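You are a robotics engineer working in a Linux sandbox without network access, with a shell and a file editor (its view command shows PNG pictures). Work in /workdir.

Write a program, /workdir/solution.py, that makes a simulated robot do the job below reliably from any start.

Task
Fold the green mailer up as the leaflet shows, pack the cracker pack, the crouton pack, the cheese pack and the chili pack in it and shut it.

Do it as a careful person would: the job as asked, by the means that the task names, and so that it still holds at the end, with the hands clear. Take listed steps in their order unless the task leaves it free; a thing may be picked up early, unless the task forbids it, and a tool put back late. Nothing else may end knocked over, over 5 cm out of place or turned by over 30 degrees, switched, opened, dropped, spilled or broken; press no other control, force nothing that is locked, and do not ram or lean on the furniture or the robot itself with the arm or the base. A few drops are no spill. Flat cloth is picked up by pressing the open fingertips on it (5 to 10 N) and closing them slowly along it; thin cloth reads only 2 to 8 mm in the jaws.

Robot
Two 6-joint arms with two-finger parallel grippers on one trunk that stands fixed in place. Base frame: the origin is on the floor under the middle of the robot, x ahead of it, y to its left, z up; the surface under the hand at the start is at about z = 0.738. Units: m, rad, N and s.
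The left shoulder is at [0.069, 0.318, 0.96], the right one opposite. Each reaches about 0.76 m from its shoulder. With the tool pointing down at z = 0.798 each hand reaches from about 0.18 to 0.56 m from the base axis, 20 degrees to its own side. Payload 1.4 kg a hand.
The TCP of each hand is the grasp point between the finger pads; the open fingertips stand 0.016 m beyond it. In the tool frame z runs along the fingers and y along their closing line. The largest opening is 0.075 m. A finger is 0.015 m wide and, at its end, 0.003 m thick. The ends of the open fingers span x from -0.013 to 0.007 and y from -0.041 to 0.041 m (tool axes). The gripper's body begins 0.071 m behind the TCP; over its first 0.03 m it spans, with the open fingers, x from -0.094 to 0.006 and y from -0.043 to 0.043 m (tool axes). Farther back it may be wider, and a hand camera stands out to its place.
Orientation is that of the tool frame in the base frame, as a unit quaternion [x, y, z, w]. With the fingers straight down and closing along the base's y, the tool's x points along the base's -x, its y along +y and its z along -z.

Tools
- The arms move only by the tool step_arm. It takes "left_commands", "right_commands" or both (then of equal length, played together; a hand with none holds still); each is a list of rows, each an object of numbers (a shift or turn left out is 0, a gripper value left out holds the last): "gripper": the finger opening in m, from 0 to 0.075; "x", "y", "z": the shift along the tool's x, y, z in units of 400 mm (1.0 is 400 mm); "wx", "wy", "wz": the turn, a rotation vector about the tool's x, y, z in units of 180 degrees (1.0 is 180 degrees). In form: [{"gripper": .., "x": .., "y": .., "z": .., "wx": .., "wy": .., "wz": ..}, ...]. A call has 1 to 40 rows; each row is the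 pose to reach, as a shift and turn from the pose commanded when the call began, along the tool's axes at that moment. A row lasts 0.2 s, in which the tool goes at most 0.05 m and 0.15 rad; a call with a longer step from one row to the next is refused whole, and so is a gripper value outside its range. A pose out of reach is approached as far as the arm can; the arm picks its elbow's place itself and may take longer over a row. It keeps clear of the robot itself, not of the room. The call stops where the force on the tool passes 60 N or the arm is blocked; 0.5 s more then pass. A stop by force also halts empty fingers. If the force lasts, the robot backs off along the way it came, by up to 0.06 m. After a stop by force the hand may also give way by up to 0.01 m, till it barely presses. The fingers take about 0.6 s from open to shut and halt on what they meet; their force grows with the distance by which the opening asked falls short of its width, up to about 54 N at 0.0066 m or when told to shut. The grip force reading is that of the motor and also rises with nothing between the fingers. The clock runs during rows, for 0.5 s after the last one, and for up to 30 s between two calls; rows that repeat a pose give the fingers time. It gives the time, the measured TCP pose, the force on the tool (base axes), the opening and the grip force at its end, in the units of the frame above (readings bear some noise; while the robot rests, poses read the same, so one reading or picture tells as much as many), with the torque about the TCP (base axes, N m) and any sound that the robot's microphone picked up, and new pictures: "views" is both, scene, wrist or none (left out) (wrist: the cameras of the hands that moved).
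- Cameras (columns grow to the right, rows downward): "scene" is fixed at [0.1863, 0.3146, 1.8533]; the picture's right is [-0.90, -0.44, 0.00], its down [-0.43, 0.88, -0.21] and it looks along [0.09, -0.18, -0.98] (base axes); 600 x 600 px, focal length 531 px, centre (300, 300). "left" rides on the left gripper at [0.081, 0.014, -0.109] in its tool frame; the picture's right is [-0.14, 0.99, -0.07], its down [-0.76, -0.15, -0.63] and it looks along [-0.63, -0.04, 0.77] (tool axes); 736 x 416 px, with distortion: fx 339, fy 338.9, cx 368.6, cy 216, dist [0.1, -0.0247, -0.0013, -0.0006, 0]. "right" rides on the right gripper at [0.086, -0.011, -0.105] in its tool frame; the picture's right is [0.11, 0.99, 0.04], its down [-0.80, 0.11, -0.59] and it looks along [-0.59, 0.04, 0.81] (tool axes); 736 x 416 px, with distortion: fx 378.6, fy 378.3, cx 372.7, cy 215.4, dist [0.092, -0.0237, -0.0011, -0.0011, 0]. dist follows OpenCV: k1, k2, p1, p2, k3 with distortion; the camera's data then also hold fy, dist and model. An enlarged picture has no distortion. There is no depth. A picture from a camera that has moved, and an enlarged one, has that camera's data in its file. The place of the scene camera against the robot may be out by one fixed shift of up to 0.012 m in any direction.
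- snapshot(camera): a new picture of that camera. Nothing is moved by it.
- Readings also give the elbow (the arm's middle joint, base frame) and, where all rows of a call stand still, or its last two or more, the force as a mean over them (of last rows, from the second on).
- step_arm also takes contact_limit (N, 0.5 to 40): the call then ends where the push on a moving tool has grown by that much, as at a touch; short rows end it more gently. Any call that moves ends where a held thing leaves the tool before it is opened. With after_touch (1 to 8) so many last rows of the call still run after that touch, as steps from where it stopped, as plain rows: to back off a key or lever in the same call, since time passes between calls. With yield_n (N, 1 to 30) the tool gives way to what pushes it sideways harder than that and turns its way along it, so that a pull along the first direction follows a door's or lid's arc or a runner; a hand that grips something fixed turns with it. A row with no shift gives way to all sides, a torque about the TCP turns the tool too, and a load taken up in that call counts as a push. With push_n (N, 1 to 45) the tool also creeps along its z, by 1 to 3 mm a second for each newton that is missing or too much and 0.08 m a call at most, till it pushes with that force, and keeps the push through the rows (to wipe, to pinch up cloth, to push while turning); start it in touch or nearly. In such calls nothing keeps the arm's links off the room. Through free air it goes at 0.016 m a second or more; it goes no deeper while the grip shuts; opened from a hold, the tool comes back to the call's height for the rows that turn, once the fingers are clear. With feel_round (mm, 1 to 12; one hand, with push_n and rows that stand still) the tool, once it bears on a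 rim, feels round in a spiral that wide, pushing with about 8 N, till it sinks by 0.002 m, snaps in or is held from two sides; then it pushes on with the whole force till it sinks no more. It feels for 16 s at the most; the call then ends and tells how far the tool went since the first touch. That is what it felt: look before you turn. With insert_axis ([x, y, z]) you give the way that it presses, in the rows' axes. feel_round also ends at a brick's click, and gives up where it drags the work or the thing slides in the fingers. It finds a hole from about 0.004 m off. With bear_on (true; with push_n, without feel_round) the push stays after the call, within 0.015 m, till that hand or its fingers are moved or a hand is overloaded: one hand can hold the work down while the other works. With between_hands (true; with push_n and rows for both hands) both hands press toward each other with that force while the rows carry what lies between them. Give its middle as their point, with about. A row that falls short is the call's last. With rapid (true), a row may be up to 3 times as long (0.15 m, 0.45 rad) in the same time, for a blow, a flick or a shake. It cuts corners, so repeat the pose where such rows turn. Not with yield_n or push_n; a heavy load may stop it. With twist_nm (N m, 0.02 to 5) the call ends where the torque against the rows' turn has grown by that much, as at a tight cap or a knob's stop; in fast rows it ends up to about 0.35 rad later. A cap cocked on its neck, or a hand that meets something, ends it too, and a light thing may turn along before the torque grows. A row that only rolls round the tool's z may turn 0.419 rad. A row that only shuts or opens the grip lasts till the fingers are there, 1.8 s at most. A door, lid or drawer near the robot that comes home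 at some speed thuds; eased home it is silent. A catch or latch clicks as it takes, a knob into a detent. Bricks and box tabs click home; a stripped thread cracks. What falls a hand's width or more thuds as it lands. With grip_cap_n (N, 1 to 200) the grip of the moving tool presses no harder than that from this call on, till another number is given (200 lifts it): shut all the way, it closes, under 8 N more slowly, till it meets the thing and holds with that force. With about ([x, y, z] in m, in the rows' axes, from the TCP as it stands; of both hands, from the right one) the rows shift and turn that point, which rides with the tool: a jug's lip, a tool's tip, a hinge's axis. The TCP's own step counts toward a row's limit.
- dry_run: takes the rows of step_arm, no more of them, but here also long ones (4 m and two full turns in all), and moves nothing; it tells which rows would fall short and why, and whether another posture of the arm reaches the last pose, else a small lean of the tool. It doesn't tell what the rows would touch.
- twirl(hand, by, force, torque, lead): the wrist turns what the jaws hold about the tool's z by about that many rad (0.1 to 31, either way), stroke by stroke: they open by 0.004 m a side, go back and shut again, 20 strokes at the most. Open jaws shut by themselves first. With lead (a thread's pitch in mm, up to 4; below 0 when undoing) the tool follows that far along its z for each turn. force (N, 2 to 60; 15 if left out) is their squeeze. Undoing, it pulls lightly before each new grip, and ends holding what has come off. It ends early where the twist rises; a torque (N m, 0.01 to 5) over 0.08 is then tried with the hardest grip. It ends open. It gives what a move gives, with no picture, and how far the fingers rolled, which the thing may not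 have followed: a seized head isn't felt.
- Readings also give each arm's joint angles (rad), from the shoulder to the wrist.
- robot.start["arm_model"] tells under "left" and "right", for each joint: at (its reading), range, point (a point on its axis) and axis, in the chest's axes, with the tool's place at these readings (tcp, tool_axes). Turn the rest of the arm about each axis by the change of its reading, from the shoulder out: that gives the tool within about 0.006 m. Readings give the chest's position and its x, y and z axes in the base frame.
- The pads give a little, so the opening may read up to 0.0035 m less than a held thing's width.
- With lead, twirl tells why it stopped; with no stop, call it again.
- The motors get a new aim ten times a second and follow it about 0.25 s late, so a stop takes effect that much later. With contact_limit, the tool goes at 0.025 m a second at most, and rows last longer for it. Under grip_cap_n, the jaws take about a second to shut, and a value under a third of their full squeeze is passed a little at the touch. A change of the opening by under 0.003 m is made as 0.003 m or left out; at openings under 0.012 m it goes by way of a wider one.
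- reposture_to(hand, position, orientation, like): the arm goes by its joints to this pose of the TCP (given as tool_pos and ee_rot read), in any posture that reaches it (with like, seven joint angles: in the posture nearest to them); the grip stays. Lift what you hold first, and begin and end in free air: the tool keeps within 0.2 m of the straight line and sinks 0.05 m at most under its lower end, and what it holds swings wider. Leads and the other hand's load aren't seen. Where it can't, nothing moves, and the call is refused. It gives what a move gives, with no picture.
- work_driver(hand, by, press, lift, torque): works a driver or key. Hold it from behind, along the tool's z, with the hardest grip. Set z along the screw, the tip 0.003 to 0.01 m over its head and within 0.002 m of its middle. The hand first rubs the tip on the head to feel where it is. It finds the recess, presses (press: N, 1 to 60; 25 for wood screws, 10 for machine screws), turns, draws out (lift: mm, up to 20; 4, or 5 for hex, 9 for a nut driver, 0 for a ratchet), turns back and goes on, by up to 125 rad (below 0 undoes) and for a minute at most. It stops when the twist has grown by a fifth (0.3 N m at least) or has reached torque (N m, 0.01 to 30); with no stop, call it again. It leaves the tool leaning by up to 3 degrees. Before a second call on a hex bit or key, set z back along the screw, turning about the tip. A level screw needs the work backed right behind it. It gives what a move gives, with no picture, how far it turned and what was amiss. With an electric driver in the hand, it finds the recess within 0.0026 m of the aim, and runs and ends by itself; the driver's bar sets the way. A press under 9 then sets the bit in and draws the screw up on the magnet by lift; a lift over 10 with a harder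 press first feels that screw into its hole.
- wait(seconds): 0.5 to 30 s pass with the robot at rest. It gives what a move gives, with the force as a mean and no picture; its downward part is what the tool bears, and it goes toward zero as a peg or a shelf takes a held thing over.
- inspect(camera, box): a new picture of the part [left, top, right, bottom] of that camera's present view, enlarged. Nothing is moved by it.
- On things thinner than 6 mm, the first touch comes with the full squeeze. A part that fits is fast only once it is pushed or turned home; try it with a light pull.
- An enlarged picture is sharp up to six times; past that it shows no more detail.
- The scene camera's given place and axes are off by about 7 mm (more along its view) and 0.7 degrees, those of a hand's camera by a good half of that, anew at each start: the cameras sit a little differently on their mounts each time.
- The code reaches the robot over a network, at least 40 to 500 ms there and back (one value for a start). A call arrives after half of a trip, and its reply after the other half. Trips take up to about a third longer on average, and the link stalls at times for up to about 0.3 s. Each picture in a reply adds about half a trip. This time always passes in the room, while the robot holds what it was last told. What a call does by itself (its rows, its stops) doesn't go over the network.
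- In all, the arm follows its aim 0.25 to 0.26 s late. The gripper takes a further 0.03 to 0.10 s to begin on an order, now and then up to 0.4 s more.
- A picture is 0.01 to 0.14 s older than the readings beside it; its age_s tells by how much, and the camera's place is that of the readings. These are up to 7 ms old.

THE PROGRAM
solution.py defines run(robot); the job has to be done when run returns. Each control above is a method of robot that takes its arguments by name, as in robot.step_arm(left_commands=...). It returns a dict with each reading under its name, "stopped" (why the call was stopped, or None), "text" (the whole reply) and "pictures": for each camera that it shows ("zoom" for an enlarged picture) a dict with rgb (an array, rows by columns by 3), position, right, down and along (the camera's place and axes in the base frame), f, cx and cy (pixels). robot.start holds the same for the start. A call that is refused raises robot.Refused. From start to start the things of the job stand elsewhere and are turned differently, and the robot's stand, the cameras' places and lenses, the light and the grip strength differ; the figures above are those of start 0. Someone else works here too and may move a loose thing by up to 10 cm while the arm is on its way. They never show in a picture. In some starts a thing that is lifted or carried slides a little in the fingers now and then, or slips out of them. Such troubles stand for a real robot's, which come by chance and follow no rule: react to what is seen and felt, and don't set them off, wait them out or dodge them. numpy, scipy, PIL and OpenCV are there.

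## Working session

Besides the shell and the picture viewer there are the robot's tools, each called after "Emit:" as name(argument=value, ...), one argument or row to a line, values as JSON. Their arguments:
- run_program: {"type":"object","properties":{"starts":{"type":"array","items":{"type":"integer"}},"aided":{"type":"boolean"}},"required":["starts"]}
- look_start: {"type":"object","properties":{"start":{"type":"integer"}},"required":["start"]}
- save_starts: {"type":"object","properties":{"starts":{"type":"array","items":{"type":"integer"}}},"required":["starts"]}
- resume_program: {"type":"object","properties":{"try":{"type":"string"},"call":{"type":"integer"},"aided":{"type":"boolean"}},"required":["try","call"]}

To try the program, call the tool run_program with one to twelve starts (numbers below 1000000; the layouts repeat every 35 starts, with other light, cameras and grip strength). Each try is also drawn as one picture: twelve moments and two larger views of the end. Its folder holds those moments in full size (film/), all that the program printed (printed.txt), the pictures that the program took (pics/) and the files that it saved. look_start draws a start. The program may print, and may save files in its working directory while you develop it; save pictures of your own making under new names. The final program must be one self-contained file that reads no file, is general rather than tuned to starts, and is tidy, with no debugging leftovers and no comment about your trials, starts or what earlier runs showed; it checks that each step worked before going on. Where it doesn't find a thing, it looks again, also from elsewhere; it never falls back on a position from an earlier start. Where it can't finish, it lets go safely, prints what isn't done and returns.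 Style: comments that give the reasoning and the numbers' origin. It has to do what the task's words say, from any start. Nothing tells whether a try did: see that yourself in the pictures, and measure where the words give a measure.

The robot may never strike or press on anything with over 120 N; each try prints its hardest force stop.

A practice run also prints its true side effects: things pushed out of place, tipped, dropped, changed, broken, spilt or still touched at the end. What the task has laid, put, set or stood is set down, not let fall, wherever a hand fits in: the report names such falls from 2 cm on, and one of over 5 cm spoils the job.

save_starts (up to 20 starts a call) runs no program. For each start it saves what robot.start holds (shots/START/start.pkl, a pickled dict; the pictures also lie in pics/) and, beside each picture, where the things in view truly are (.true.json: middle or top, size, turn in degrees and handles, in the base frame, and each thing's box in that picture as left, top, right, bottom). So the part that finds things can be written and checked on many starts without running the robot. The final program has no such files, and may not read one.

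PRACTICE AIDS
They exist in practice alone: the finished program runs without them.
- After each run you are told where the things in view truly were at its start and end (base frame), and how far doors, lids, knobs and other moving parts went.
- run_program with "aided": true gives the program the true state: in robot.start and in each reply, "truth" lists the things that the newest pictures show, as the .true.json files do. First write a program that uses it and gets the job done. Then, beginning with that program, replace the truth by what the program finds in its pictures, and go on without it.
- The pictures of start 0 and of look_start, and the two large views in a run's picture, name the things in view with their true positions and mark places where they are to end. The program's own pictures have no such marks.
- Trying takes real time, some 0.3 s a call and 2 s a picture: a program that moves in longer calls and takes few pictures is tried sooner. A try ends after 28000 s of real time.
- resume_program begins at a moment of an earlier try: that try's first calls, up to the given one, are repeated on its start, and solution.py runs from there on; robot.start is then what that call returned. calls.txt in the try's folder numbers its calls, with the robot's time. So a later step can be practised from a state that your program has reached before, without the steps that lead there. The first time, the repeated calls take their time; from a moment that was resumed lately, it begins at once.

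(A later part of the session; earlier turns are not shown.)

```bash
cd /workdir && cat src/b_vision.py
```

```text
# ---------------------------------------------------------------- seeing the mailer

class View:
    """A picture without distortion, with its camera and its pixels sorted by colour."""

    def __init__(self, picture, arm=None):
        self.lens = np.array([[picture["f"], 0, picture["cx"] - 0.5],
                              [0, picture.get("fy", picture["f"]), picture["cy"] - 0.5],
                              [0, 0, 1]])
        self.rgb = np.ascontiguousarray(picture["rgb"], np.uint8)
        if picture.get("dist") is not None:
            self.rgb = cv2.undistort(self.rgb, self.lens, np.array(picture["dist"], float))
        self.arm = arm
        self.given = (arm and arm.read, 1000 * np.array(picture["position"]),
                      np.array([picture["right"], picture["down"], picture["along"]]).T)
        self.place_camera()
        self.free = np.uint8(self.rgb.any(-1))          # what the hand itself doesn't hide
        for part in hand_shape(arm.width, 4)[:3] if arm else ():
            tip, axes = arm.place()
            cv2.fillPoly(self.free, [cv2.convexHull(np.int32(self.pixels(tip + part @ axes.T)))], 0)
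        self.sort_pixels()

    def sort_pixels(self):
        """Sets the masks of the board, the table, the packs, and of what tells of the board."""
        # Of their summed channels, the board has about 0.12 more green than red, and the table
        # and the board's cut edges at least 0.14 more red than blue.
        red, green, blue = cv2.split(cv2.GaussianBlur(self.rgb.astype(np.float32), (0, 0), 0.7))
        total = red + green + blue + 20
        warmth = (red - blue) / total
        greenness = (green - red) / total * ((warmth < 0.17) & (green > blue))
        board = np.median(np.append(greenness[greenness > 0.065], 0.12))
        self.mask = np.float32(np.clip((greenness / board - 0.25) / 0.3, 0, 1))
        table = cv2.erode(np.uint8((warmth > 0.07) & (self.mask < 0.1)), np.ones((3, 3))) * self.free > 0
        # In log colour ratios, the wood, grey things and their blends lie within 0.05 of one
        # line, and the packs' yellow, orange, red and blue 0.15 to 1 away from it.
        logs = np.log(cv2.GaussianBlur(self.rgb.astype(np.float32), (0, 0), 1) + 10)
        ratios = logs[..., :2] - logs[..., 1:]
        wood = np.median(np.vstack([ratios[table], [0.25, 0.25]]), 0)
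        share = np.clip(ratios @ wood / (wood @ wood), 0, 1.15)
        oddness = np.linalg.norm(ratios - share[..., None] * wood, axis=-1) * (self.mask < 0.3)
        self.hue = np.int16(wrap(heading(np.moveaxis(ratios, -1, 0)) + 30))    # rises from blue to yellow
        self.wood = (share > 0.6) * self.free
        self.vivid = (oddness > 0.125) * self.free
        # Gloss may give the yellow pack's top the very hue of the wood. But it is 0.3 or more
        # lighter than the wood around it, whose planks differ by about 0.1.
        light = logs[..., 0]
        ground = np.where(self.wood, light, np.median(np.append(light[self.wood > 0], 5)))
        ground = cv2.medianBlur(np.uint8(45 * ground[::4, ::4] + 0.5), 61) / 45
        lighter = np.maximum(light - cv2.resize(ground, light.shape[::-1]), 0)
        pale = (np.hypot(oddness / 0.09, lighter / 0.2) > 1) & (self.wood | (red > 245))
        self.tinted = self.vivid | pale * self.free
        # The table and the white leaflet tell that there is no board. The dark hands and the packs
        # may hide it, as the white arms do from the scene camera, and in deep shade it is black.
        white = (total > 0.8 * np.median(np.append(total[table], 500))) & bool(self.arm)
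        known = np.uint8((self.mask > 0.5) | (warmth > 0.07) | white)
        known = cv2.erode(cv2.dilate(known, np.ones((5, 5))), np.ones((7, 7))) * self.free
        packs = cv2.dilate(cv2.erode(self.vivid, np.ones((7, 7))), np.ones((13, 13)))
        self.known = known * (1 - packs) * ((total > 60) | (self.mask > 0.5))

    def place_camera(self):
        self.position, self.axes = self.arm.camera(*self.given) if self.arm else self.given[1:]

    def pixels(self, points):
        local = (points - self.position) @ self.axes
        depth = np.maximum(local[..., 2:], 10)
        return local[..., :2] / depth * np.diag(self.lens)[:2] + self.lens[:2, 2]

    def spot(self, pixel, height):
        """The point at this height that a pixel shows."""
        ray = self.axes @ np.linalg.solve(self.lens, (*pixel, 1))
        return self.position + ray * (height - self.position[2]) / min(ray[2], -1e-3)

    def sample(self, image, points):
        """The image's values at a grid of points; 0 outside the picture."""
        return cv2.remap(image, self.pixels(points).astype(np.float32), None, cv2.INTER_LINEAR)


def blank_panels():
    """The die-cut as measured in pictures of the flat blank: for each panel its parent, the
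    way it extends from its crease, the crease's distance that way, and its outline. X runs
    along the mailer to its right and Y toward the lid, from the middle of its floor."""
    def both(*half):
        return list(half) + [(-x, y) for x, y in reversed(half)]

    panels = {
        "floor": (None, None, None, both((103.2, -64), (103.2, 64))),
        "front wall": ("floor", (0, -1), 64, both(
            (100, -64), (100, -126.4), (11, -126.4), (9.5, -121), (4, -116))),
        "back wall": ("floor", (0, 1), 64, both((100, 64), (100, 127.1))),
        "lid": ("back wall", (0, 1), 127.1, both((92.2, 127.1), (92.2, 251.7))),
        "tuck flap": ("lid", (0, 1), 251.7, both(
            (87.7, 251.7), (87.7, 290), (82, 302.5), (69, 309.6))),
    }
    ear = [(100, 66.3), (155, 66.3), (159.5, 71.7), (159.5, 109), (134, 123), (100, 125.3)]
    for side, word in SIDE_NAME.items():
        for name, parent, crease, outline in (
                ("front ear", "front wall", 100, [(x, -y) for x, y in ear]),
                ("back ear", "back wall", 100, ear),
                ("outer wall", "floor", 103.2,
                 [(103.2, -65.3), (166.3, -65.3), (166.3, 65.3), (103.2, 65.3)]),
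                ("wall top", word + " outer wall", 166.3,
                 [(166.3, -63), (173.1, -61), (173.1, 61), (166.3, 63)]),
                ("inner wall", word + " wall top", 173.1,
                 [(173.1, -61), (233.8, -58), (233.8, 58), (173.1, 61)]),
                ("lid wing", "lid", 92.2,
                 [(92.2, 130), (102, 131.8), (109.3, 135.5), (120, 144), (130, 156), (146, 182),
                  (146, 226.5), (92.2, 246)])):
            panels[word + " " + name] = (parent, (side, 0), crease,
                                         [(side * x, y) for x, y in outline])
    return panels


BOARD = 3.0
PANELS = blank_panels()
OUTLINES = [np.array([(x, y, 0) for x, y in panel[3]], float) for panel in PANELS.values()]
CORNERS = np.concatenate(OUTLINES)
PANEL_NUMBERS = np.arange(len(PANELS))[:, None]
PANEL_MAP = np.full((701, 701), -1, np.int32)    # the panel at each mm of the flat blank
for _index, _outline in enumerate(OUTLINES):
    cv2.fillPoly(PANEL_MAP, [np.int32(16 * (_outline[:, :2] + 350))], _index, shift=4)


def panel_at(points):
    cells = np.clip(points[..., :2] + 350.5, 0, 700).astype(int)
    return PANEL_MAP[cells[..., 1], cells[..., 0]]


def cut_edges():
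    """The cut edges in short pieces, and the slots: their panels, corners and outward directions."""
    names, pieces = list(PANELS), []
    for index, outline in enumerate(OUTLINES):
        sense = np.sign(cv2.contourArea(np.float32(outline[:, :2]), oriented=True))
        for a, b in zip(outline, np.roll(outline, -1, 0)):
            length = np.linalg.norm(b - a)
            out = sense * np.cross(b - a, UP) / length
            marks = np.linspace(a, b, int(length / 10) + 2)
            for c, d in zip(marks, marks[1:]):
                other = panel_at((c + d) / 2 + 2 * out)
                if other < 0 or not (PANELS[names[other]][0] == names[index]
                                     or PANELS[names[index]][0] == names[other]):
                    half = UP * BOARD / 2
                    pieces.append((index, [c - half, d - half, d + half, c + half], out))
    slot = np.array([(94.9, 21, 1.5), (98.5, 21, 1.5), (98.5, 46.3, 1.5), (94.9, 46.3, 1.5)])
    pieces += [(0, slot * (x, y, 1), UP) for x in (-1, 1) for y in (-1, 1)]
    return [np.array(column) for column in zip(*pieces)]


EDGE_PANEL, EDGE_CORNERS, EDGE_OUT = cut_edges()
STANCE = ("x", "y", "yaw")
POSE = ("x", "y", "z", "roll", "pitch", "yaw")


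class Thing(dict):
    """The values that describe a thing (z is the table's height), found by drawing it as a
    view would show it and comparing that with the view's mask."""

    def __missing__(self, name):
        return 0.0

    def but(self, changes):
        return type(self)({**self, **changes})

    @property
    def axes(self):
        return rx(self["roll"]) @ ry(self["pitch"]) @ rz(self["yaw"])

    def at(self, *point):
        """A point of the thing's frame (Z from the table) in the base frame."""
        return np.array([self["x"], self["y"], self["z"]]) + self.axes @ point

    def local(self, point):
        return (point - self.at(0, 0, 0)) @ self.axes

    def aim(self, point, axes, force=(0, 0, 0), **more):
        """An aim given in the thing's frame."""
        return Aim(self.at(*point), self.axes @ axes, self.axes @ force, **more)

    def misfit(self, views, blur):
        """The difference between drawing and pictures, smoothed over blur pixels."""
        parts = []
        for view in views:
            gap = (self.draw(view) - view.mask) * view.known
            gap = cv2.resize(gap, None, fx=1 / blur, fy=1 / blur, interpolation=cv2.INTER_AREA)
            parts.append(blur * cv2.GaussianBlur(gap, (0, 0), 1).ravel())
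        return np.concatenate(parts)

    def mismatch(self, views, blur=2):
        """About the number of pixels that the drawing gets wrong."""
        return float(np.sum(self.misfit(views, blur) ** 2))

    def scanned(self, views, choices, blur=3):
        """This thing with that one of the choices of changes that the views bear out best."""
        return min(map(self.but, choices), key=lambda thing: thing.mismatch(views, blur))

    def fitted(self, views, names, blurs=(8, 4, 2)):
        """This thing with the named values fitted to the views, from coarse to fine."""
        # Each unit moves the outline by about a millimetre.
        units = np.array([0.3 if name in POSE[3:] else 1.0 for name in names])
        best = self

        def moved(by):
            return best.but({name: best[name] + d for name, d in zip(names, by * units)})

        for blur in blurs:
            gap = best.misfit(views, blur)
            for _ in range(8):
                slopes = np.array([moved(d).misfit(views, blur) - moved(-d).misfit(views, blur)
                                   for d in np.eye(len(names)) * blur / 4]) / (blur / 2)
                # The damping leaves alone what the views don't show.
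                step = -np.linalg.solve(slopes @ slopes.T + np.eye(len(names)) / blur, slopes @ gap)
                trials = [(thing.misfit(views, blur), thing)
                          for thing in (moved(step * gain) for gain in (0.5, 1, 2))]
                trial_gap, trial = min(trials, key=lambda pair: pair[0] @ pair[0])
                if trial_gap @ trial_gap >= gap @ gap:
                    break
                gap, best = trial_gap, trial
                if np.abs(step).max() < blur / 10:
                    break
        return best


class Mailer(Thing):
    """The mailer's pose and, under each panel's name, how far its crease is folded."""

    def off(self, other):
        """How far the floor's back corners lie from the other's, at most."""
        return max(np.linalg.norm((self.at(x, 64, 0) - other.at(x, 64, 0))[:2]) for x in (-100, 100))

    def frames(self):
        """The turns and the shifts that take the flat blank's points to each panel."""
        frames = {"floor": (self.axes, self.at(0, 0, BOARD / 2))}
        for name, (parent, way, crease, _) in list(PANELS.items())[1:]:
            axes, shift = frames[parent]
            pivot = crease * np.array([*way, 0])
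            folded = axes @ turn(np.radians(self[name]) * np.array([way[1], -way[0], 0]))
            frames[name] = (folded, shift + (axes - folded) @ pivot)
        return [np.array(column) for column in zip(*frames.values())]

    def crossed(self, starts, ends):
        """For each panel and each of these lines, whether the line passes through the panel."""
        axes, shifts = self.frames()
        starts, ends = ((points - shifts[:, None]) @ axes for points in (starts, ends))
        share = starts[..., 2] / (starts[..., 2] - ends[..., 2] + 1e-9)
        hits = panel_at(starts + share[..., None] * (ends - starts))
        return (hits == PANEL_NUMBERS) & (share > 0) & (share < 1)

    def draw(self, view):
        """1 where the view would show the green faces, else 0."""
        axes, shifts = self.frames()
        image = np.zeros(view.mask.shape, np.uint8)
        for outline, frame, shift in zip(OUTLINES, axes, shifts):
            for face in (-BOARD / 2, BOARD / 2):
                corners = view.pixels((outline + face * UP) @ frame.T + shift)
                cv2.fillPoly(image, [np.int32(16 * corners)], 1, shift=4)
        # Cut edges are tan. One shows if it faces the camera and no other panel lies between.
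        quads = EDGE_CORNERS @ axes[EDGE_PANEL].transpose(0, 2, 1) + shifts[EDGE_PANEL, None]
        eyes = np.einsum("pi,pij->pj", view.position - shifts, axes)
        facing = np.sum((eyes[EDGE_PANEL] - EDGE_CORNERS.mean(1)) * EDGE_OUT, 1) > 0
        quads, others = quads[facing], EDGE_PANEL[facing] != PANEL_NUMBERS
        hidden = (self.crossed(quads.mean(1), view.position) & others).any(0)
        if not hidden.all():
            cv2.fillPoly(image, np.int32(16 * view.pixels(quads[~hidden])), 0, shift=4)
        return image

    def doubt(self, views):
        """The share of its drawing that the views don't show as board; all, if they hide it."""
        drawn = [self.draw(view) * view.known for view in views]
        green = sum(np.sum(part * view.mask) for part, view in zip(drawn, views))
        return 1 - green / max(sum(map(np.sum, drawn)), 4000)

    def in_way_of(self, aim):
        """Whether the hand would come within 3 mm of a raised panel at this aim."""
        for part in hand_shape(aim.grip, 3):
            corners = aim.tip + part @ aim.axes.T
            corners[:, 2] = np.maximum(corners[:, 2], self["z"] + 2 * BOARD)
            if self.crossed(*corners[np.triu_indices(len(part), 1), :]).any():
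                return True
        return False

    def shadow(self, grid):
        """1 in the cells of a map of the table that the mailer covers, else 0."""
        image = np.zeros(grid.shape[:2], np.uint8)
        for outline, axes, shift in zip(OUTLINES, *self.frames()):
            cells = (outline @ axes.T + shift - grid[0, 0])[:, :2] / CELL
            cv2.fillPoly(image, [np.int32(16 * cells)], 1, shift=4)
        return image


CELL = 5.0                             # of the maps of the table seen from above


def table_grid(height):
    x, y = np.meshgrid(np.arange(-150, 1100, CELL), np.arange(-750, 950, CELL))
    return np.dstack([x, y, np.full_like(x, height)])


def find_blank(view, height):
    """Searches the whole table for the flat blank; None if the view shows too little of it."""
    grid = table_grid(height)
    votes = view.sample((2 * view.mask - 1) * view.known, grid)
    reach = int(350 / CELL)
    x, y = np.meshgrid(*[CELL * np.arange(-reach, reach + 1)] * 2)
    found = []
    for yaw in range(-270, 90, 4):
        shape = np.float32(panel_at(np.dstack([x, y, 0 * x]) @ rz(yaw)) >= 0)
        pattern = 2 * shape - cv2.dilate(shape, np.ones((7, 7)))
        _, score, _, (column, row) = cv2.minMaxLoc(cv2.matchTemplate(votes, pattern, cv2.TM_CCORR))
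        found.append((score / np.abs(pattern).sum(), yaw, *grid[row + reach, column + reach]))
    score, yaw, x, y, z = max(found)
    return Mailer(x=x, y=y, z=z, yaw=yaw) if score > 0.35 else None


def sight_blank(view, guess):
    """The flat blank's place and axes in the camera's frame; None if it doesn't fit well."""
    for start in (guess, None):
        start = start or find_blank(view, guess["z"])
        if start:
            seen = start.fitted([view], STANCE, (16,)).fitted([view], POSE)
            if np.sum(seen.draw(view) * view.known) > 15000 and seen.doubt([view]) < 0.04:
                return (seen.at(0, 0, 0) - view.position) @ view.axes, view.axes.T @ seen.axes
    return None


def calibrate(arms, batches):
    """Sets the arms' errors so that all sightings of a batch agree on one blank, lying level.

    A batch is a list of (view, place, axes) as sight_blank gives them. Returns the last blank."""
    def seen(view, place, axes):
        view.place_camera()
        return view.position + view.axes @ place, view.axes @ axes

    def gaps(values):
        for arm, error in zip(arms, np.split(values[:count], 2)):
            arm.error = error * ERROR_SIZE
        rows = [values[:count]]
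        for batch, (x, y, yaw) in zip(batches, values[count + 1:].reshape(-1, 3)):
            for place, axes in (seen(*sighting) for sighting in batch):
                # One sighting is good to about 1 mm and 0.2 degrees; wild ones count less.
                gap = np.r_[place - (x, y, values[count]), turn_of(axes @ rz(-yaw)) / 0.0035]
                rows.append(gap / (1 + gap @ gap / 25) ** 0.25)
        return np.concatenate(rows)

    count, commands = 2 * len(ERROR_SIZE), [arm.command(arm.aim) - arm.trim for arm in arms]
    firsts = [seen(*batch[0]) for batch in batches]
    start = np.concatenate([arm.error / ERROR_SIZE for arm in arms] + [firsts[0][0][2:]]
                           + [(*place[:2], heading(axes[:, 0])) for place, axes in firsts])
    values = start + least_squares(lambda d: gaps(start + d), 0 * start, method="lm",
                                   ftol=1e-3).x
    gaps(values)
    for arm, q in zip(arms, commands):          # the same command now stands for another aim
        arm.aim = Aim(*arm.place(q), grip=arm.aim.grip)
    return Mailer(x=values[-3], y=values[-2], z=values[count], yaw=wrap(values[-1] + 90) - 90)


# ---------------------------------------------------------------- seeing the table and the packs

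PACK_HEIGHT = 17.0                     # all four, within 2 mm
PACK_RANGE = 620                       # from the mailer; what lies farther off is out of reach


class Pack(Thing):
    """A pack lying flat, its length along its X."""

    @property
    def area(self):
        return self["length"] * self["width"]

    def covers(self, point, margin):
        return all(np.abs(self.local(point))[:2] < np.array([self["length"], self["width"]]) / 2 + margin)

    def draw(self, view):
        corners = np.array([self.at(x * self["length"], y * self["width"], z) for x in (-0.5, 0.5)
                            for y in (-0.5, 0.5) for z in (0, PACK_HEIGHT)])
        hull = cv2.convexHull(np.int32(16 * view.pixels(corners)))
        return cv2.fillPoly(np.zeros(view.mask.shape, np.uint8), [hull], 1, shift=4)


def distance(one, other):
    return np.hypot(one["x"] - other["x"], one["y"] - other["y"])


def outlines_of(mask):
    return cv2.findContours(np.uint8(mask), cv2.RETR_EXTERNAL, cv2.CHAIN_APPROX_NONE)[0]


def pack_around(points, height):
    """The smallest pack that covers these points of the table."""
    (x, y), (a, b), yaw = cv2.minAreaRect(np.float32(points)[:, :2].copy())
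    return Pack(x=x, y=y, z=height, yaw=yaw + 90 * (b > a), length=max(a, b), width=min(a, b))


def packs_of(pixels, clear, view, height, split=True):
    """The packs that the patches of these pixels show, where the view is clear."""
    packs = []
    pixels = cv2.morphologyEx(pixels, cv2.MORPH_OPEN, np.ones((3, 3)))
    for outline in outlines_of(cv2.morphologyEx(pixels, cv2.MORPH_CLOSE, np.ones((5, 5)))):
        hull = cv2.convexHull(outline)
        pack = pack_around([view.spot(pixel, height + PACK_HEIGHT) for pixel in hull[:, 0]], height)
        if pack["width"] < 25 or pack["length"] > 220:
            continue
        patch = copy(view)
        patch.mask, patch.known = cv2.fillPoly(0 * view.mask, [hull], 1), clear
        pack = pack.fitted([patch], STANCE + ("length", "width"), (4, 2))
        if pack["width"] > pack["length"]:
            pack.update(length=pack["width"], width=pack["length"], yaw=pack["yaw"] + 90)
        # One pack's hues span up to 20 degrees, and those of any two lie over 30 apart.
        low, high = np.percentile(view.hue[pixels * patch.mask > 0], (15, 85))
        if split and high - low > 27:
            parts = [pixels * patch.mask * (sign * (view.hue - (low + high) / 2) > 0) for sign in (-1, 1)]
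            pair = [pack for part, other in (parts, parts[::-1]) for pack in packs_of(
                part, clear * (1 - cv2.dilate(other, np.ones((5, 5)))), view, height, False)]
            if len(pair) == 2 and distance(*pair) > 30:
                packs += pair
                continue
        if (45 < pack["length"] < 98 and 30 < pack["width"] < 60
                and pack.mismatch([patch]) < 0.06 * patch.mask.sum()):
            rim = cv2.erode(view.free, np.ones((7, 7)), borderValue=0)[outline[:, 0, 1], outline[:, 0, 0]]
            packs.append(pack.but(dict(whole=rim.mean() > 0.85)))
    return packs


def packs_in(view, height, without=()):
    """The packs that a near view shows on ground of this height, less the given ones."""
    clear = view.free
    for pack in without:
        clear = clear * (1 - cv2.dilate(pack.draw(view), np.ones((11, 11))))
    packs, pale = (packs_of(pixels * clear, clear, view, height) for pixels in (view.vivid, view.tinted))
    # The vivid pixels give the truer outline, unless they are only a part of the pack.
    pale = [seen for seen in pale
            if all(distance(seen, pack) > 35 or seen.area > 1.13 * pack.area for pack in packs)]
    return pale + [pack for pack in packs if all(distance(seen, pack) > 35 for seen in pale)]


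class Table:
    """A map of the table: where it is bare, and where things of a pack's colour and size lie."""

    def __init__(self, views, blank):
        self.grid = table_grid(blank["z"])
        total, wood, vivid, tinted = np.zeros((4, *self.grid.shape[:2]))
        raised = self.grid + UP * PACK_HEIGHT / 2
        for view in views:
            # Steep, near views count most; the scene camera, which is uncalibrated, least.
            away = view.position - self.grid
            weight = (away[..., 2] / np.sum(away ** 2, -1) * 400) ** 2 * (1 if view.arm else 0.01)
            total += weight * view.sample(view.free, self.grid)
            wood += weight * view.sample(view.wood, self.grid)
            vivid += weight * view.sample(view.vivid, raised)
            tinted += weight * view.sample(view.vivid | view.tinted * view.wood, raised)
        top = np.uint8((wood > 0.6 * total) | (panel_at(blank.local(self.grid)) >= 0))
        self.packs = []
        # The yellow pack may be only tinted, but so may a shine on the table right beside a pack.
        for marked in (tinted > 0.4 * total, vivid > 0.4 * total, vivid > 0.75 * total):
            for step in (cv2.MORPH_CLOSE, cv2.MORPH_OPEN):
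                marked = cv2.morphologyEx(np.uint8(marked), step, np.ones((3, 3)))
            for outline in outlines_of(marked):
                pack = pack_around(self.grid[outline[:, 0, 1], outline[:, 0, 0]], blank["z"])
                patch = cv2.fillPoly(0 * top, [outline], 1)
                around = cv2.dilate(patch, np.ones((15, 15))) > patch
                if (20 < pack["width"] and 35 < pack["length"] < 125 and top[around].mean() > 0.55
                        and distance(pack, blank) < PACK_RANGE
                        and all(distance(pack, other) > 45 for other in self.packs)):
                    self.packs.append(pack)
                    top |= patch
        self.top = cv2.morphologyEx(top, cv2.MORPH_CLOSE, np.ones((5, 5)))
        self.find_strip(total > 0, blank)
        self.top[self.grid @ self.ahead < self.edge] = 0        # where the blank overhangs

    def find_strip(self, seen, blank):
        """The widest free strip before the robot: from the table's edge to the leaflet."""
        middle = blank.at(0, 60, 0)
        others = self.grid[seen & (cv2.morphologyEx(1 - self.top, cv2.MORPH_OPEN,
                                                    np.ones((7, 7))) > 0)]
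        strips = []
        for yaw in range(-45, 46):
            ahead, aside = ((others - middle) @ rz(yaw)).T[:2]
            ahead = np.append(ahead[np.abs(aside) < 280], (-400, 500))
            near, far = ahead[ahead < 0].max(), ahead[ahead > 0].min()
            strips.append((far - near, yaw, near, far))
        _, self.yaw, near, far = max(strips)
        self.ahead = rz(self.yaw)[:, 0]
        self.edge, self.leaflet = middle @ self.ahead + (near, far)

    def room(self, points):
        """How far points lie within the table's top."""
        return self.depth_in(self.top, points)

    def clearance(self, mailers, points):
        """How far points lie from the mailer in any of these poses."""
        return self.depth_in(1 - np.max([mailer.shadow(self.grid) for mailer in mailers], 0), points)

    def depth_in(self, area, points):
        cells = np.int32((np.array(points) - self.grid[0, 0]) / CELL + 0.5)
        return CELL * cv2.distanceTransform(area, cv2.DIST_L2, 5)[cells[..., 1], cells[..., 0]]
```

```bash
cd /workdir && cat src/c_setup.py
```

```text
# ---------------------------------------------------------------- getting ready

CAMERA = np.array([83.0, 0.0, -123.0])           # of a hand: tool axes, from the tip
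SIGHT = 30.0       # the angle from the fingers' line at which it sees best between them
PEEK = (22, 0, -85)                              # from a grip to where it sees all that is gripped
NOMINAL_TABLE = 738.0
WORK_X = 395       # of the middle of the floor: there the arms have most room for every fold
CHEST = 160        # how far the robot's chest reaches ahead
LEAST_X = 338      # any nearer, a hand hardly fits between the chest and the flat front wall
PACK_GRIP = 1.5    # ample for a thin carton of a few grams, which 10 N would crush
# The ways to hold a pack, the best first: how far the hand leans to its camera's side, and
# whether it grips the ends. Leaning farther, the camera or the fingers' slope meets the table.
ANY_HOLD = tuple(product((20, 10, 30, 0, 38, -15, 45, -28), (False, True)))


def plan_pushes(blank, goal, table, barred):
    """A few pushes on its edges that bring the flat blank to the goal: (point, way, poses).

    A fingertip slides on the board as easily as the board on the table, so it can't be dragged.
    Pushed slowly, its middle (60 mm toward the lid) goes along the force, and it turns by the
    force's lever over the square of its radius of gyration (150 mm). Places are complex here."""
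    def pose_of(thing):
        return complex(*thing.at(0, 60, 0)[:2]), np.exp(1j * np.radians(thing["yaw"]))

    def miss(place, spin):
        cramped = np.maximum(min(LEAST_X, goal["x"]) - (place - 60j * spin).real, 0)
        return np.hypot(abs(place - end), 170 * np.angle(spin / end_spin)) + 4 * cramped

    edges = [(233.8, 180), (233.8 + 50j, 180), (205 + 59.5j, -90), (205 - 59.5j, 90),
             (159.5 + 95j, 180), (159.5 - 95j, 180), (30 - 126.4j, 90), (85 - 126.4j, 90),
             (146 + 205j, 180), (87.7 + 278j, 180), (45 + 309.6j, -90)]
    edges += [(-np.conj(point), 180 - normal) for point, normal in edges]
    points, ways = np.array([(point - 60j, np.exp(1j * np.radians(normal + slant)))
                             for point, normal in edges for slant in (-14, 0, 14)
                             if all(abs(point - complex(*bar[:2])) > 1 for bar in barred)]).T[..., None]
    curl = (np.conj(points) * ways).imag / 150 ** 2 + 1e-9
    spins = np.exp(1j * curl * np.r_[0:40:8, 40:161:15] / abs(ways + 1j * curl * points))
    shifts = ways * (spins - 1) / (1j * curl)
    hull = cv2.convexHull(np.float32(CORNERS[:, :2]))[:, 0] @ (1, 1j) - 60j
    ahead = np.exp(-1j * np.radians(table.yaw))
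    (end, end_spin), start = pose_of(goal), pose_of(blank)
    # It may come up to the leaflet, as closely as the map tells, or stay as near as it is.
    limit = max(table.leaflet + CELL, ((start[0] + start[1] * hull) * ahead).real.max() + 1)
    beam, best = [(*start, [])], (miss(*start), [])
    for depth in range(1, 7):
        place, spin = np.array([state[:2] for state in beam]).T[..., None, None]
        place, spin = place + spin * shifts, spin * spins
        finger = place + spin * (points - 12 * ways)
        depth_of = (finger * ahead).real
        allowed = ((finger.real > CHEST + 70) & (depth_of < table.leaflet - 60)
                   & ((place * ahead).real > table.edge + 70)
                   & (((place[..., None] + spin[..., None] * hull) * ahead).real.max(-1) < limit))
        # All through a push, one arm reaches the finger's place, either on the table or off it.
        allowed = np.any([np.logical_and.accumulate(
            allowed & ground & (abs(abs(finger - shoulder) - 392) < 182), -1)
            for shoulder in (60 + 300j, 60 - 300j)
            for ground in (depth_of > table.edge + 15, depth_of < table.edge - 35)], 0)
        misses = np.where(allowed, miss(place, spin), np.inf)
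        misses[..., 0] = np.inf
        order = np.argsort(misses, None)[:np.isfinite(misses).sum()]
        if not len(order):
            break
        kinds = (np.round(place / 20) + 1000 * np.round(np.angle(spin) / 0.1)).flat[order]
        kept = order[np.sort(np.unique(kinds, return_index=True)[1])[:150]]
        beam = [(place[b, k, n], spin[b, k, n], beam[b][2] + [(k, place[b, k, :n + 1], spin[b, k, :n + 1])])
                for b, k, n in zip(*np.unravel_index(kept, misses.shape))]
        # One more push has to gain 7 mm, and a miss of 8 mm is as good as none.
        best = min(best, (max(miss(*beam[0][:2]), 8) + 7 * depth, beam[0][2]), key=lambda plan: plan[0])
    return [(np.array([points[k, 0].real, points[k, 0].imag + 60, 0]),
             np.array([ways[k, 0].real, ways[k, 0].imag, 0]),
             [blank.but(dict(x=p.real, y=p.imag, yaw=np.angle(s, deg=True)))
              for p, s in zip(places - 60j * turns, turns)]) for k, places, turns in best[1]]


class Bench:
    """The robot at its table: looking, calibrating, and moving the blank and the packs about."""

    def __init__(self, robot):
        self.rig = Rig(robot)
        self.arms = self.rig.arms
        self.mailer = Mailer(x=400, z=NOMINAL_TABLE, yaw=-90)    # only where to look at first
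        self.table, self.batches, self.packs = None, [], []
        self.goal = None               # the flat blank as it is to lie for folding
        self.load = None               # the hand that holds a pack, and the aim it took it up at

    def outlook(self, side, target=None, y=None):
        """The hand's place out of the way, from which its camera looks at the target."""
        target = self.mailer.at(0, 0, 30) if target is None else target
        camera = np.array([190.0, -265.0 * side if y is None else y, self.mailer["z"] + 310])
        ray = target - camera
        lean = np.clip(np.degrees(np.arctan2(np.hypot(*ray[:2]), -ray[2])) - SIGHT, 8, 60)
        axes = rz(np.clip(heading(ray), -80, 80)) @ ry(-lean) @ downward(180)
        return Aim(camera - axes @ CAMERA, axes, grip=75, swing=True, pace=40)

    def withdraw(self, target=None, sides=(LEFT, RIGHT)):
        self.rig.move({side: [self.outlook(side, target)] * 2 for side in sides})
        for side in sides:
            self.rig.anchor(side)

    def lookout(self, side, bearing):
        """A high place from which the hand's camera sweeps the table at a bearing outward."""
        axes = rz(-side * bearing) @ downward(180)
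        tip = self.arms[side].shoulder - 215 * axes[:, 0] + 20 * UP
        return Aim(tip, axes, grip=75, swing=True, pace=40)

    def locate_blank(self):
        """Finds the flat blank anew, with whichever camera shows it."""
        for side, bearing in ((0, 0), (LEFT, -35), (RIGHT, -35), (LEFT, 15), (RIGHT, 15)):
            if side:
                self.rig.move({side: [self.lookout(side, bearing)], -side: [self.lookout(-side, 15)]})
            view = self.rig.view(side) if side else self.rig.overview()
            blank = find_blank(view, self.mailer["z"])
            if blank:
                self.mailer = blank.fitted([view], STANCE)
                return
        raise Trouble("the flat mailer is nowhere to be seen")

    def sighting_places(self, side, count):
        """Places from which the hand's camera sees the blank, in postures far apart."""
        arm, dice, aims = self.arms[side], np.random.default_rng(len(self.batches)), []
        bearing = heading(self.mailer.at(0, 0, 0) - arm.shoulder)
        for lean, tilt, roll, x, y, reach in dice.uniform((-10, -45, -95, -50, 0, 250),
                                                          (40, 45, 95, 50, 90, 420), (600, 6)):
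            axes = rz(bearing) @ ry(-lean) @ rx(tilt) @ downward(180 + roll)
            ray = axes @ (-sin(SIGHT), 0, cos(SIGHT))
            camera = self.mailer.at(x, y, 0) - reach * ray
            aim = Aim(camera - axes @ CAMERA, axes, grip=75, swing=True, pace=40)
            wrist = aim.tip - axes @ WRIST_TO_TIP
            # Well over the table, and clear of the leaflet, the robot's chest and the other arm.
            if (ray[2] < -0.62 and aim.tip[2] > self.mailer["z"] + 90 and arm.margin(aim) > 0.1
                    and all(200 < p[0] < 580 and side * p[1] < 190 for p in (aim.tip, camera, wrist))):
                aims.append(aim)
        postures = np.array([arm.command(aim) for aim in aims]) * (2, 2, 1.5, 1.5, 1.5, 0.7)
        chosen = [0]
        while len(chosen) < count:
            chosen.append(np.linalg.norm(postures[:, None] - postures[chosen], axis=-1).min(1).argmax())
        return [aims[i] for i in sorted(chosen, key=lambda i: postures[i, 5])]

    def calibrate(self, count):
        """Learns both arms' errors from pictures of the flat blank, which it also locates."""
        for _ in range(3):
            views = []
            for side in (LEFT, RIGHT):
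                self.rig.go(-side, self.lookout(-side, 45))
                for aim in self.sighting_places(side, count) + [self.outlook(side)]:
                    self.rig.go(side, aim, aim)
                    views.append(self.rig.view(side))
            self.rig.go(RIGHT, self.lookout(RIGHT, 15))
            # The fits are made twice: the second starts so near that it can't go astray.
            for _ in range(2):
                sightings = [(view, sight_blank(view, self.mailer)) for view in views]
                batch = [(view, *seen) for view, seen in sightings if seen]
                if batch:
                    self.mailer = calibrate(list(self.arms.values()), self.batches + [batch])
            batch = [(view, place, axes) for view, place, axes in batch
                     if np.linalg.norm(self.mailer.local(view.position + view.axes @ place)) < 4]
            # They disagree if someone has moved the blank meanwhile.
            if len(batch) >= 0.8 * len(views):
                self.batches.append(batch)
                return views
            self.locate_blank()
        raise Trouble("the hands' cameras don't agree on where the mailer lies")

    def survey(self):
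        """Calibrates the arms and maps the table."""
        self.rig.move({side: [self.lookout(side, 15)] for side in self.arms})
        for side in self.arms:
            self.rig.anchor(side)
        self.locate_blank()
        self.table = Table(self.calibrate(7) + self.sweep(), self.mailer)
        self.packs = self.table.packs
        self.take_stock()

    def sweep(self):
        """Views of the whole table."""
        views = []
        for bearings in ((55, -45), (15, -10), (-25, 25)):
            self.rig.move({side: [self.lookout(side, bearing)] * 2
                           for side, bearing in zip((LEFT, RIGHT), bearings)})
            views += [self.rig.view(side) for side in self.arms]
        self.withdraw(np.array([550, 0, self.mailer["z"]]))
        return views + [self.rig.view(side) for side in self.arms] + [self.rig.overview()]

    # ------------------------------------------------------------ laying the blank out

    def workplace(self):
        """Where the blank is best folded: between the arms, its lid away from them."""
        table, options = self.table, []
        for x in range(300, 530, 5):
            for y in range(-60, 61, 10):
                for yaw in range(-125, -54, 5):
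                    blank = self.mailer.but(dict(x=x, y=y, yaw=yaw))
                    ahead = blank.at(0, 0, 0) @ table.ahead + CORNERS @ (table.ahead @ blank.axes)
                    # The blank keeps off the leaflet and the chest, and its walls lie on the
                    # table where they are held down.
                    gap = table.leaflet - ahead.max()
                    lacks = [-gap, (12 - gap) / 10, (LEAST_X - x) / 2]
                    lacks += [table.edge - blank.at(side * a, b, 0) @ table.ahead
                              for side in (LEFT, RIGHT) for a, b in ((0, -122), (100, -80), (235, 0))]
                    options.append((20 * np.maximum(lacks, 0).sum() + abs(x - WORK_X) + 1.5 * abs(y)
                                    + 6 * abs(yaw + 90), len(options), blank))
        return min(options)[2]

    def nudge_blank(self, point, way, poses):
        """Pushes the blank's edge at this point with a fingertip, so that it takes the poses."""
        def path(side, bearing, lean):
            aims = []
            for pose, back in [(poses[0], 16)] + [(pose, 3) for pose in poses]:
                tip = pose.at(*(point - back * way))
                tip -= 12 * UP * (tip @ self.table.ahead < self.table.edge - 15)   # an overhang droops
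                out = heading(tip - self.arms[side].shoulder)
                axes = rz(out) @ ry(-lean) @ rz(-out) @ pose.axes @ downward(heading(way) + bearing)
                aims.append(Aim(tip, axes, pose.axes @ way * 1.2 * bool(aims) - 2 * UP, pace=9))
            arm, body = self.arms[side], np.vstack(hand_shape(0, 0)[2:])
            nearest = min((aim.tip + body @ aim.axes.T)[:, 0].min() for aim in aims)
            room = min(arm.margin(*aims), (nearest - CHEST - 10) / 150, 0.15)
            digging = max(abs(arm.digging(aim, poses[0].axes @ way)) for aim in (aims[0], aims[-1]))
            return min(room, 5 * room) - 0.3 * digging ** 2 - abs(lean) / 600, side, aims

        # Any side of the fingers may lead but their sloping one, which would ride up.
        _, side, aims = max((path(side, bearing, lean) for side in self.arms for lean in range(-20, 21, 10)
                             for bearing in (90, -90, 45, -45, 0)), key=lambda option: option[0])
        self.rig.go(-side, self.lookout(-side, 15))
        self.come_down(side, aims[0], aims[0])
        # Where the table comes sooner than expected, the fingers would bear on it too hard.
        early = max(self.arms[side].place()[0][2] - aims[0].tip[2] - 1.5, 0)
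        aims = [aim.shifted(early * UP) for aim in aims]
        # Friction holds the tip back by 20 mm or so; it catches up as it is eased off the table.
        self.rig.go(side, *aims, aims[-1].shifted(9 * UP, pace=1.2))
        self.lift_off(side, 70 * UP)

    def come_down(self, side, *aims, height=90):
        """Brings the hand over the first aim, where the fingers take their opening, and on."""
        self.rig.go(side, aims[0].shifted(height * UP, force=0 * UP, swing=True, pace=40))
        self.rig.go(side, *[aims[0].shifted(10 * UP, force=0 * UP, pace=25)] * 2)
        self.rig.settle(side)
        return self.rig.go(side, *aims)

    def lift_off(self, side, by):
        """Takes the force off where the hand stands, so that it flicks nothing, and leaves."""
        arm = self.arms[side]
        eased = Aim(*arm.place(), grip=arm.aim.grip, pace=10)
        self.rig.go(side, eased, eased.shifted(by * 0.2), eased.shifted(by, pace=30))

    def find_again(self):
        """Updates the flat blank's pose."""
        self.withdraw(self.mailer.at(0, 40, 0))
        views = [self.rig.view(side) for side in self.arms]
        guesses = [self.mailer] + [find_blank(view, self.mailer["z"]) for view in views]
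        self.mailer = min((guess.fitted(views, STANCE) for guess in guesses if guess),
< truncated 5 characters >                     key=lambda blank: blank.mismatch(views))

    def lay_out(self):
        """Clears the workplace of packs and slides the blank there."""
        self.goal, barred = self.workplace(), []
        for _ in range(20):
            before, pushes = self.mailer, plan_pushes(self.mailer, self.goal, self.table, barred)
            if self.clear_way([pose for push in pushes for pose in push[2]] + [self.goal],
                              pushes[0][2] if pushes else [self.mailer]):
                self.find_again()
            elif pushes and len(barred) < 4:
                point, _, poses = pushes[0]
                self.nudge_blank(*pushes[0])
                self.find_again()
                # A push that comes to nothing isn't tried again.
                gone, meant = (np.linalg.norm(pose.at(*point) - before.at(*point))
                               for pose in (self.mailer, poses[-1]))
                if gone < meant / 4:
                    barred.append(point)
            else:
                break
        self.calibrate(5)

    # ------------------------------------------------------------ handling the packs

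    def in_tray(self, pack):
        x, y, _ = self.mailer.local(pack.at(0, 0, 0))
        return self.mailer["front wall"] > 0 and abs(x) < 110 and abs(y) < 70

    def grasps(self, pack, side, holds):
        """The aims for the best of these holds that the hand can take, its tips 5 mm off the ground.

        The jaws open 75 mm, so they clear the ends of a pack of up to 67."""
        def possible(aim):
            tips = [aim.tip + end * (aim.grip / 2 + 2) * aim.axes[:, 1] for end in (-1, 1)]
            return (self.arms[side].margin(aim, aim.shifted(60 * UP), aim.shifted(aim.axes @ PEEK)) > 0.1
                    and (aim.tip + aim.axes @ CAMERA)[0] > CHEST + 40
                    and not any(self.mailer.in_way_of(aim.shifted(up * UP)) for up in (0, 40, 80))
                    and not any(other.covers(tip, 3) for tip in tips
                                for other in self.packs if other is not pack))

        for lean, endwise in holds:
            opening = min(pack["length" if endwise else "width"] + 12, 75) if self.in_tray(pack) else 75
            aims = [pack.aim((0, 0, 5 + BOARD * self.in_tray(pack)),
                             rz(end + 90 * endwise) @ ry(lean) @ downward(0), grip=opening)
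                    for end in (0, 180) if pack["length"] < 67 or not endwise or len(holds) == 1]
            if any(map(possible, aims)):
                return list(filter(possible, aims))
        return []

    def nearer_arm(self, pack):
        return LEFT if pack["y"] > 0 else RIGHT

    def reach_for(self, side, tip, **more):
        """An aim at this point with the fingers as steep as the arm's reach lets them be."""
        arm = self.arms[side]
        for lean in range(10, 66, 5):
            aim = Aim(tip, rz(heading(tip - arm.shoulder)) @ ry(-lean) @ downward(180 + side * 80), **more)
            if arm.margin(aim) > 0.05:
                break
        return aim

    def sight_pack(self, pack, side):
        """Updates the pack from the hand's present view; False if that doesn't show it."""
        others = [other for other in self.packs if other is not pack]
        found = packs_in(self.rig.view(side), pack["z"], [other for other in others if other["stowed"]])
        found = [seen for seen in found if distance(seen, pack) < 160
                 and all(distance(seen, other) > 35 for other in others if not other["stowed"])]
        if found:
            seen = min(found, key=lambda seen: distance(seen, pack))
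            # One that is partly hidden seems smaller, and may seem turned.
            if pack["whole"] and (pack["length"] > seen["length"] + 6 or pack["width"] > seen["width"] + 5):
                seen = dict(x=seen["x"], y=seen["y"], yaw=pack["yaw"] + wrap(
                    seen["yaw"] - pack["yaw"], 90 if seen["length"] < pack["width"] + 8 else 180))
            pack.update(seen, whole=pack["whole"] or seen["whole"])
        return bool(found)

    def stray_packs(self, known):
        """Searches the whole table for packs other than the known ones."""
        views, strays = self.sweep(), []
        # Single views tell apart what merges in the map; the leaflet's pictures don't count.
        singles = [seen for view in views if view.arm for seen in packs_in(view, self.mailer["z"])
                   if seen.pop("whole") and seen.at(0, 0, 0) @ self.table.ahead < self.table.leaflet]
        for seen in Table(views, self.mailer).packs + singles:
            if (85 < distance(seen, self.mailer) < PACK_RANGE
                    and all(distance(seen, pack) > 45 for pack in known + strays)):
                strays.append(seen)
        return strays

    def approach(self, pack, side, holds):
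        """Looks at the pack from over it, or else from farther off. False if it isn't seen."""
        if self.arms[-side].aim.tip[2] < pack["z"] + 150:
            self.withdraw(sides=[-side])
        grasps = self.grasps(pack, side, holds) or self.grasps(pack, side, ANY_HOLD)
        # From a hand that leans far to its camera's side, the pack's top shows only its gloss.
        for aim in [aim for aim in grasps if aim.axes[2, 0] > -sin(25)] + [
                self.reach_for(side, pack.at(0, 0, PACK_HEIGHT), grip=75)]:
            over = aim.shifted(aim.axes @ PEEK)
            while self.mailer.in_way_of(over.shifted(-15 * UP)) or over.tip[2] < pack["z"] + 60:
                over = over.shifted(15 * UP)
            self.rig.go(side, replace(over, swing=True), over)
            if self.sight_pack(pack, side):
                return True
        self.withdraw(pack.at(0, 0, 0), [side])
        return self.sight_pack(pack, side)

    def shove(self, pack, side):
        """Slides a pack that can't be gripped where it lies toward free table in easy reach."""
        arm, options = self.arms[side], []
        for bearing in range(0, 360, 30):
            # The leaning fingers are laid over its edge, which they hook.
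            way = pack.axes @ rz(bearing)[:, 0]
            rim = min(np.array([pack["length"], pack["width"]]) / 2 / np.abs(way @ pack.axes + 1e-6)[:2])
            hook = pack.at(0, 0, PACK_HEIGHT - 6) - (rim + 14) * way
            aims = [self.reach_for(side, hook + 30 * UP, swing=True, pace=20),
                    self.reach_for(side, hook, force=-1.5 * UP, pace=6),
                    self.reach_for(side, hook + 90 * way, force=way - 1.5 * UP, pace=8)]
            spots = pack.at(0, 0, 0) + np.outer((25, 50, 75), way)
            lacks = [45 - self.table.clearance([self.mailer], spots), 50 - self.table.room(spots)]
            lacks += [2 * (95 - np.linalg.norm(spots - other.at(0, 0, 0), axis=1))
                      for other in self.packs if other is not pack]
            cost = (np.linalg.norm((spots[-1] - arm.shoulder)[:2] - (360, 0))
                    + 2 * np.maximum(lacks, 0).sum() + 1000 * max(-arm.margin(*aims), 0)
                    + 500 * sum(map(self.mailer.in_way_of, aims)))
            options.append((cost, bearing, aims))
        self.rig.go(side, *min(options)[2])
        self.lift_off(side, 70 * UP)

    def clasp(self, side, span):
        """Closes the jaws on a pack of about this span; tells whether they found it.

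        They move by 3 mm at the least, which may add 10 N whatever their cap. So they open and
        close in turn, 1 mm farther each time, till they feel the pack. Asked to close by 4.5 mm,
        they make two such steps or one of 4 mm, so they never go more than 6."""
        def jaws(opening):
            self.rig.go(side, *[replace(arm.aim, grip=opening)] * 3, grip_cap_n=PACK_GRIP + 0.5)

        arm, size, felt = self.arms[side], min(span + 4, 69), 0
        while size > span - 10:
            jaws(size + 6)
            jaws(arm.width - (4.5 if arm.width > size + 5.5 else 3))
            if arm.squeeze + felt > PACK_GRIP:      # a soft pack gives way, so two strokes count
                return True
            size, felt = min(size - 0.1, arm.width - 1), min(arm.squeeze, PACK_GRIP / 2)
        return False

    def holds(self, side):
        return self.arms[side].squeeze > PACK_GRIP / 3

    def pick(self, pack, holds=ANY_HOLD):
        """Takes the pack up; returns the hand's side, and its aim in the pack's own frame."""
        in_vain, looks = [], 0
        for _ in range(16):
            side, before = self.nearer_arm(pack), copy(pack)
            arm = self.arms[side]
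            if not self.approach(pack, side, holds):
                strays = self.stray_packs([other for other in self.packs if other is not pack])
                if not strays:
                    raise Trouble("a pack is no longer to be seen")
                in_vain.append(before)
                found = min(strays, key=lambda seen: (sum(distance(seen, spot) < 30 for spot in in_vain),
                                                      distance(seen, pack)))
                pack.update({name: found[name] for name in STANCE})
                continue
            grasps = self.grasps(pack, side, holds)
            if not grasps and self.grasps(pack, side, ANY_HOLD):
                self.set_aside(pack, [self.mailer])
                continue
            # Seen from right over the grip, the arm's errors cancel; so it looks up to three times.
            moved = distance(pack, before) > 15 or abs(wrap(pack["yaw"] - before["yaw"], 180)) > 15
            looks = (looks + 1) % 3 * moved
            if looks:
                continue
            if not grasps:
                if self.in_tray(pack):
                    break
                self.shove(pack, side)
                continue
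            grasp = max(grasps, key=lambda aim: np.trace(aim.axes.T @ arm.aim.axes))
            hold = Aim(pack.local(grasp.tip), pack.axes.T @ grasp.axes)
            self.rig.go(side, grasp.shifted(60 * UP, swing=True), *[grasp.shifted(24 * UP, pace=20)] * 2)
            self.rig.settle(side)
            self.rig.go(side, replace(grasp, pace=10), grasp)
            # A finger that has come down on the pack stands 12 mm too high. One that bears on the
            # ground is eased, or its friction would be taken for the pack.
            lag = arm.place()[0][2] - grasp.tip[2]
            if 2 < lag < 8:
                self.rig.go(side, grasp.shifted(lag * UP))
            if lag < 8 and self.clasp(side, np.abs(hold.axes[:2, 1]) @ (pack["length"], pack["width"])):
                self.load, arm.lost_at = (side, arm.aim), None
                if self.carry(pack, side, arm.aim.shifted(15 * UP, pace=15)) and self.holds(side):
                    return side, hold
            self.load = None
            self.rig.go(side, *[replace(arm.aim, grip=grasp.grip)] * 2, grasp.shifted(45 * UP))
        raise Trouble("a pack won't be picked up")

    def carry(self, pack, side, *aims):
        """Leads the held pack along. False if it slips out; it is then to be sought there.

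        So light a grip may read as none, so the robot must have noticed the loss, too."""
        arm = self.arms[side]
        self.rig.go(side, *[replace(aim, grip=arm.aim.grip) for aim in aims])
        if arm.lost_at is not None and not self.holds(side):
            pack["x"], pack["y"], _ = arm.lost_at
            self.load = None
        return self.load is not None

    def set_down(self, side, aim, opening, height=8):
        """Lowers the held pack toward this aim till it bears on something, and lets go.

        A free hand lags by up to 3 mm; 5 mm of lag are about 1 N more on the pack."""
        arm = self.arms[side]
        for up in range(height, -9, -4):
            self.rig.go(side, aim.shifted(up * UP, grip=arm.aim.grip, pace=12))
            if arm.place()[0][2] > arm.aim.tip[2] + 5:
                break
        self.rig.go(side, arm.aim.shifted(3 * UP, grip=opening))
        self.load = None
        self.rig.go(side, arm.aim, arm.aim.shifted(32 * UP, pace=10))

    def set_aside(self, pack, route):
        """Moves the pack to free table in easy reach, well off these poses of the mailer."""
        side, hold = self.pick(pack)
        arm, grid = self.arms[side], self.table.grid
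        reach = np.linalg.norm((grid - arm.shoulder)[..., :2], axis=-1)
        lacks = [(120 - self.table.clearance(route, grid)) / 2, 60 - self.table.room(grid),
                 reach - 500, 290 - reach, 320 - grid[..., 0]]
        lacks += [110 - np.linalg.norm(grid - other.at(0, 0, 0), axis=-1)
                  for other in self.packs if other is not pack]
        remote = np.linalg.norm(grid[..., :2] - (420, -330 * side), axis=-1)
        spots = grid.reshape(-1, 3)[np.argsort(40 * np.maximum(lacks, 0).sum(0) + remote, None)]
        # It is carried over the other packs, and over the tray's walls if it lay near them.
        height = 85 if self.mailer["front wall"] and distance(pack, self.mailer) < 200 else 35
        for spot, roll in product(spots[:3000], (0, 40, -40, 80, -80)):
            pack.update(x=spot[0], y=spot[1],
                        yaw=heading(arm.shoulder - spot) + roll - heading(hold.axes[:, 0]))
            aim = pack.aim(hold.tip, hold.axes)
            if arm.margin(aim, aim.shifted(90 * UP)) > 0.15:
                break
        pack["moves"] += 1
        if self.carry(pack, side, self.load[1].shifted(height * UP),
                      aim.shifted(height * UP, swing=True, pace=25), aim.shifted(20 * UP)):
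            self.set_down(side, aim, 75)
        self.rig.go(side, aim.shifted(90 * UP, grip=75))

    def take_stock(self):
        """Looks from near at what seem to be packs, which tells whether they are, and their sizes.

        The nearest to the mailer come first, so that the hands keep off the other things."""
        sure = []
        for _ in range(3):
            for pack in sorted(self.packs[len(sure):], key=partial(distance, self.mailer)):
                side = self.nearer_arm(pack)
                for _ in range(3):
                    seen = self.approach(pack, side, ANY_HOLD)
                    if pack["whole"] or not seen:
                        break
                self.withdraw(sides=[side])
                sure += [pack] * seen
                if len(sure) == 4:
                    self.packs = sure
                    return
            self.packs = sure + self.stray_packs(sure)
        raise Trouble("there aren't four packs to be seen")

    def clear_way(self, route, next_poses):
        """Sets the packs that lie near the blank's next poses aside, off all its route.

        Tells whether there were any."""
        near = [pack for pack in self.packs
                if pack["moves"] < 3 and self.table.clearance(next_poses, pack.at(0, 0, 0)) < 75]
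        for pack in sorted(near, key=lambda pack: pack["x"]):
            self.set_aside(pack, route)
        return bool(near)
```

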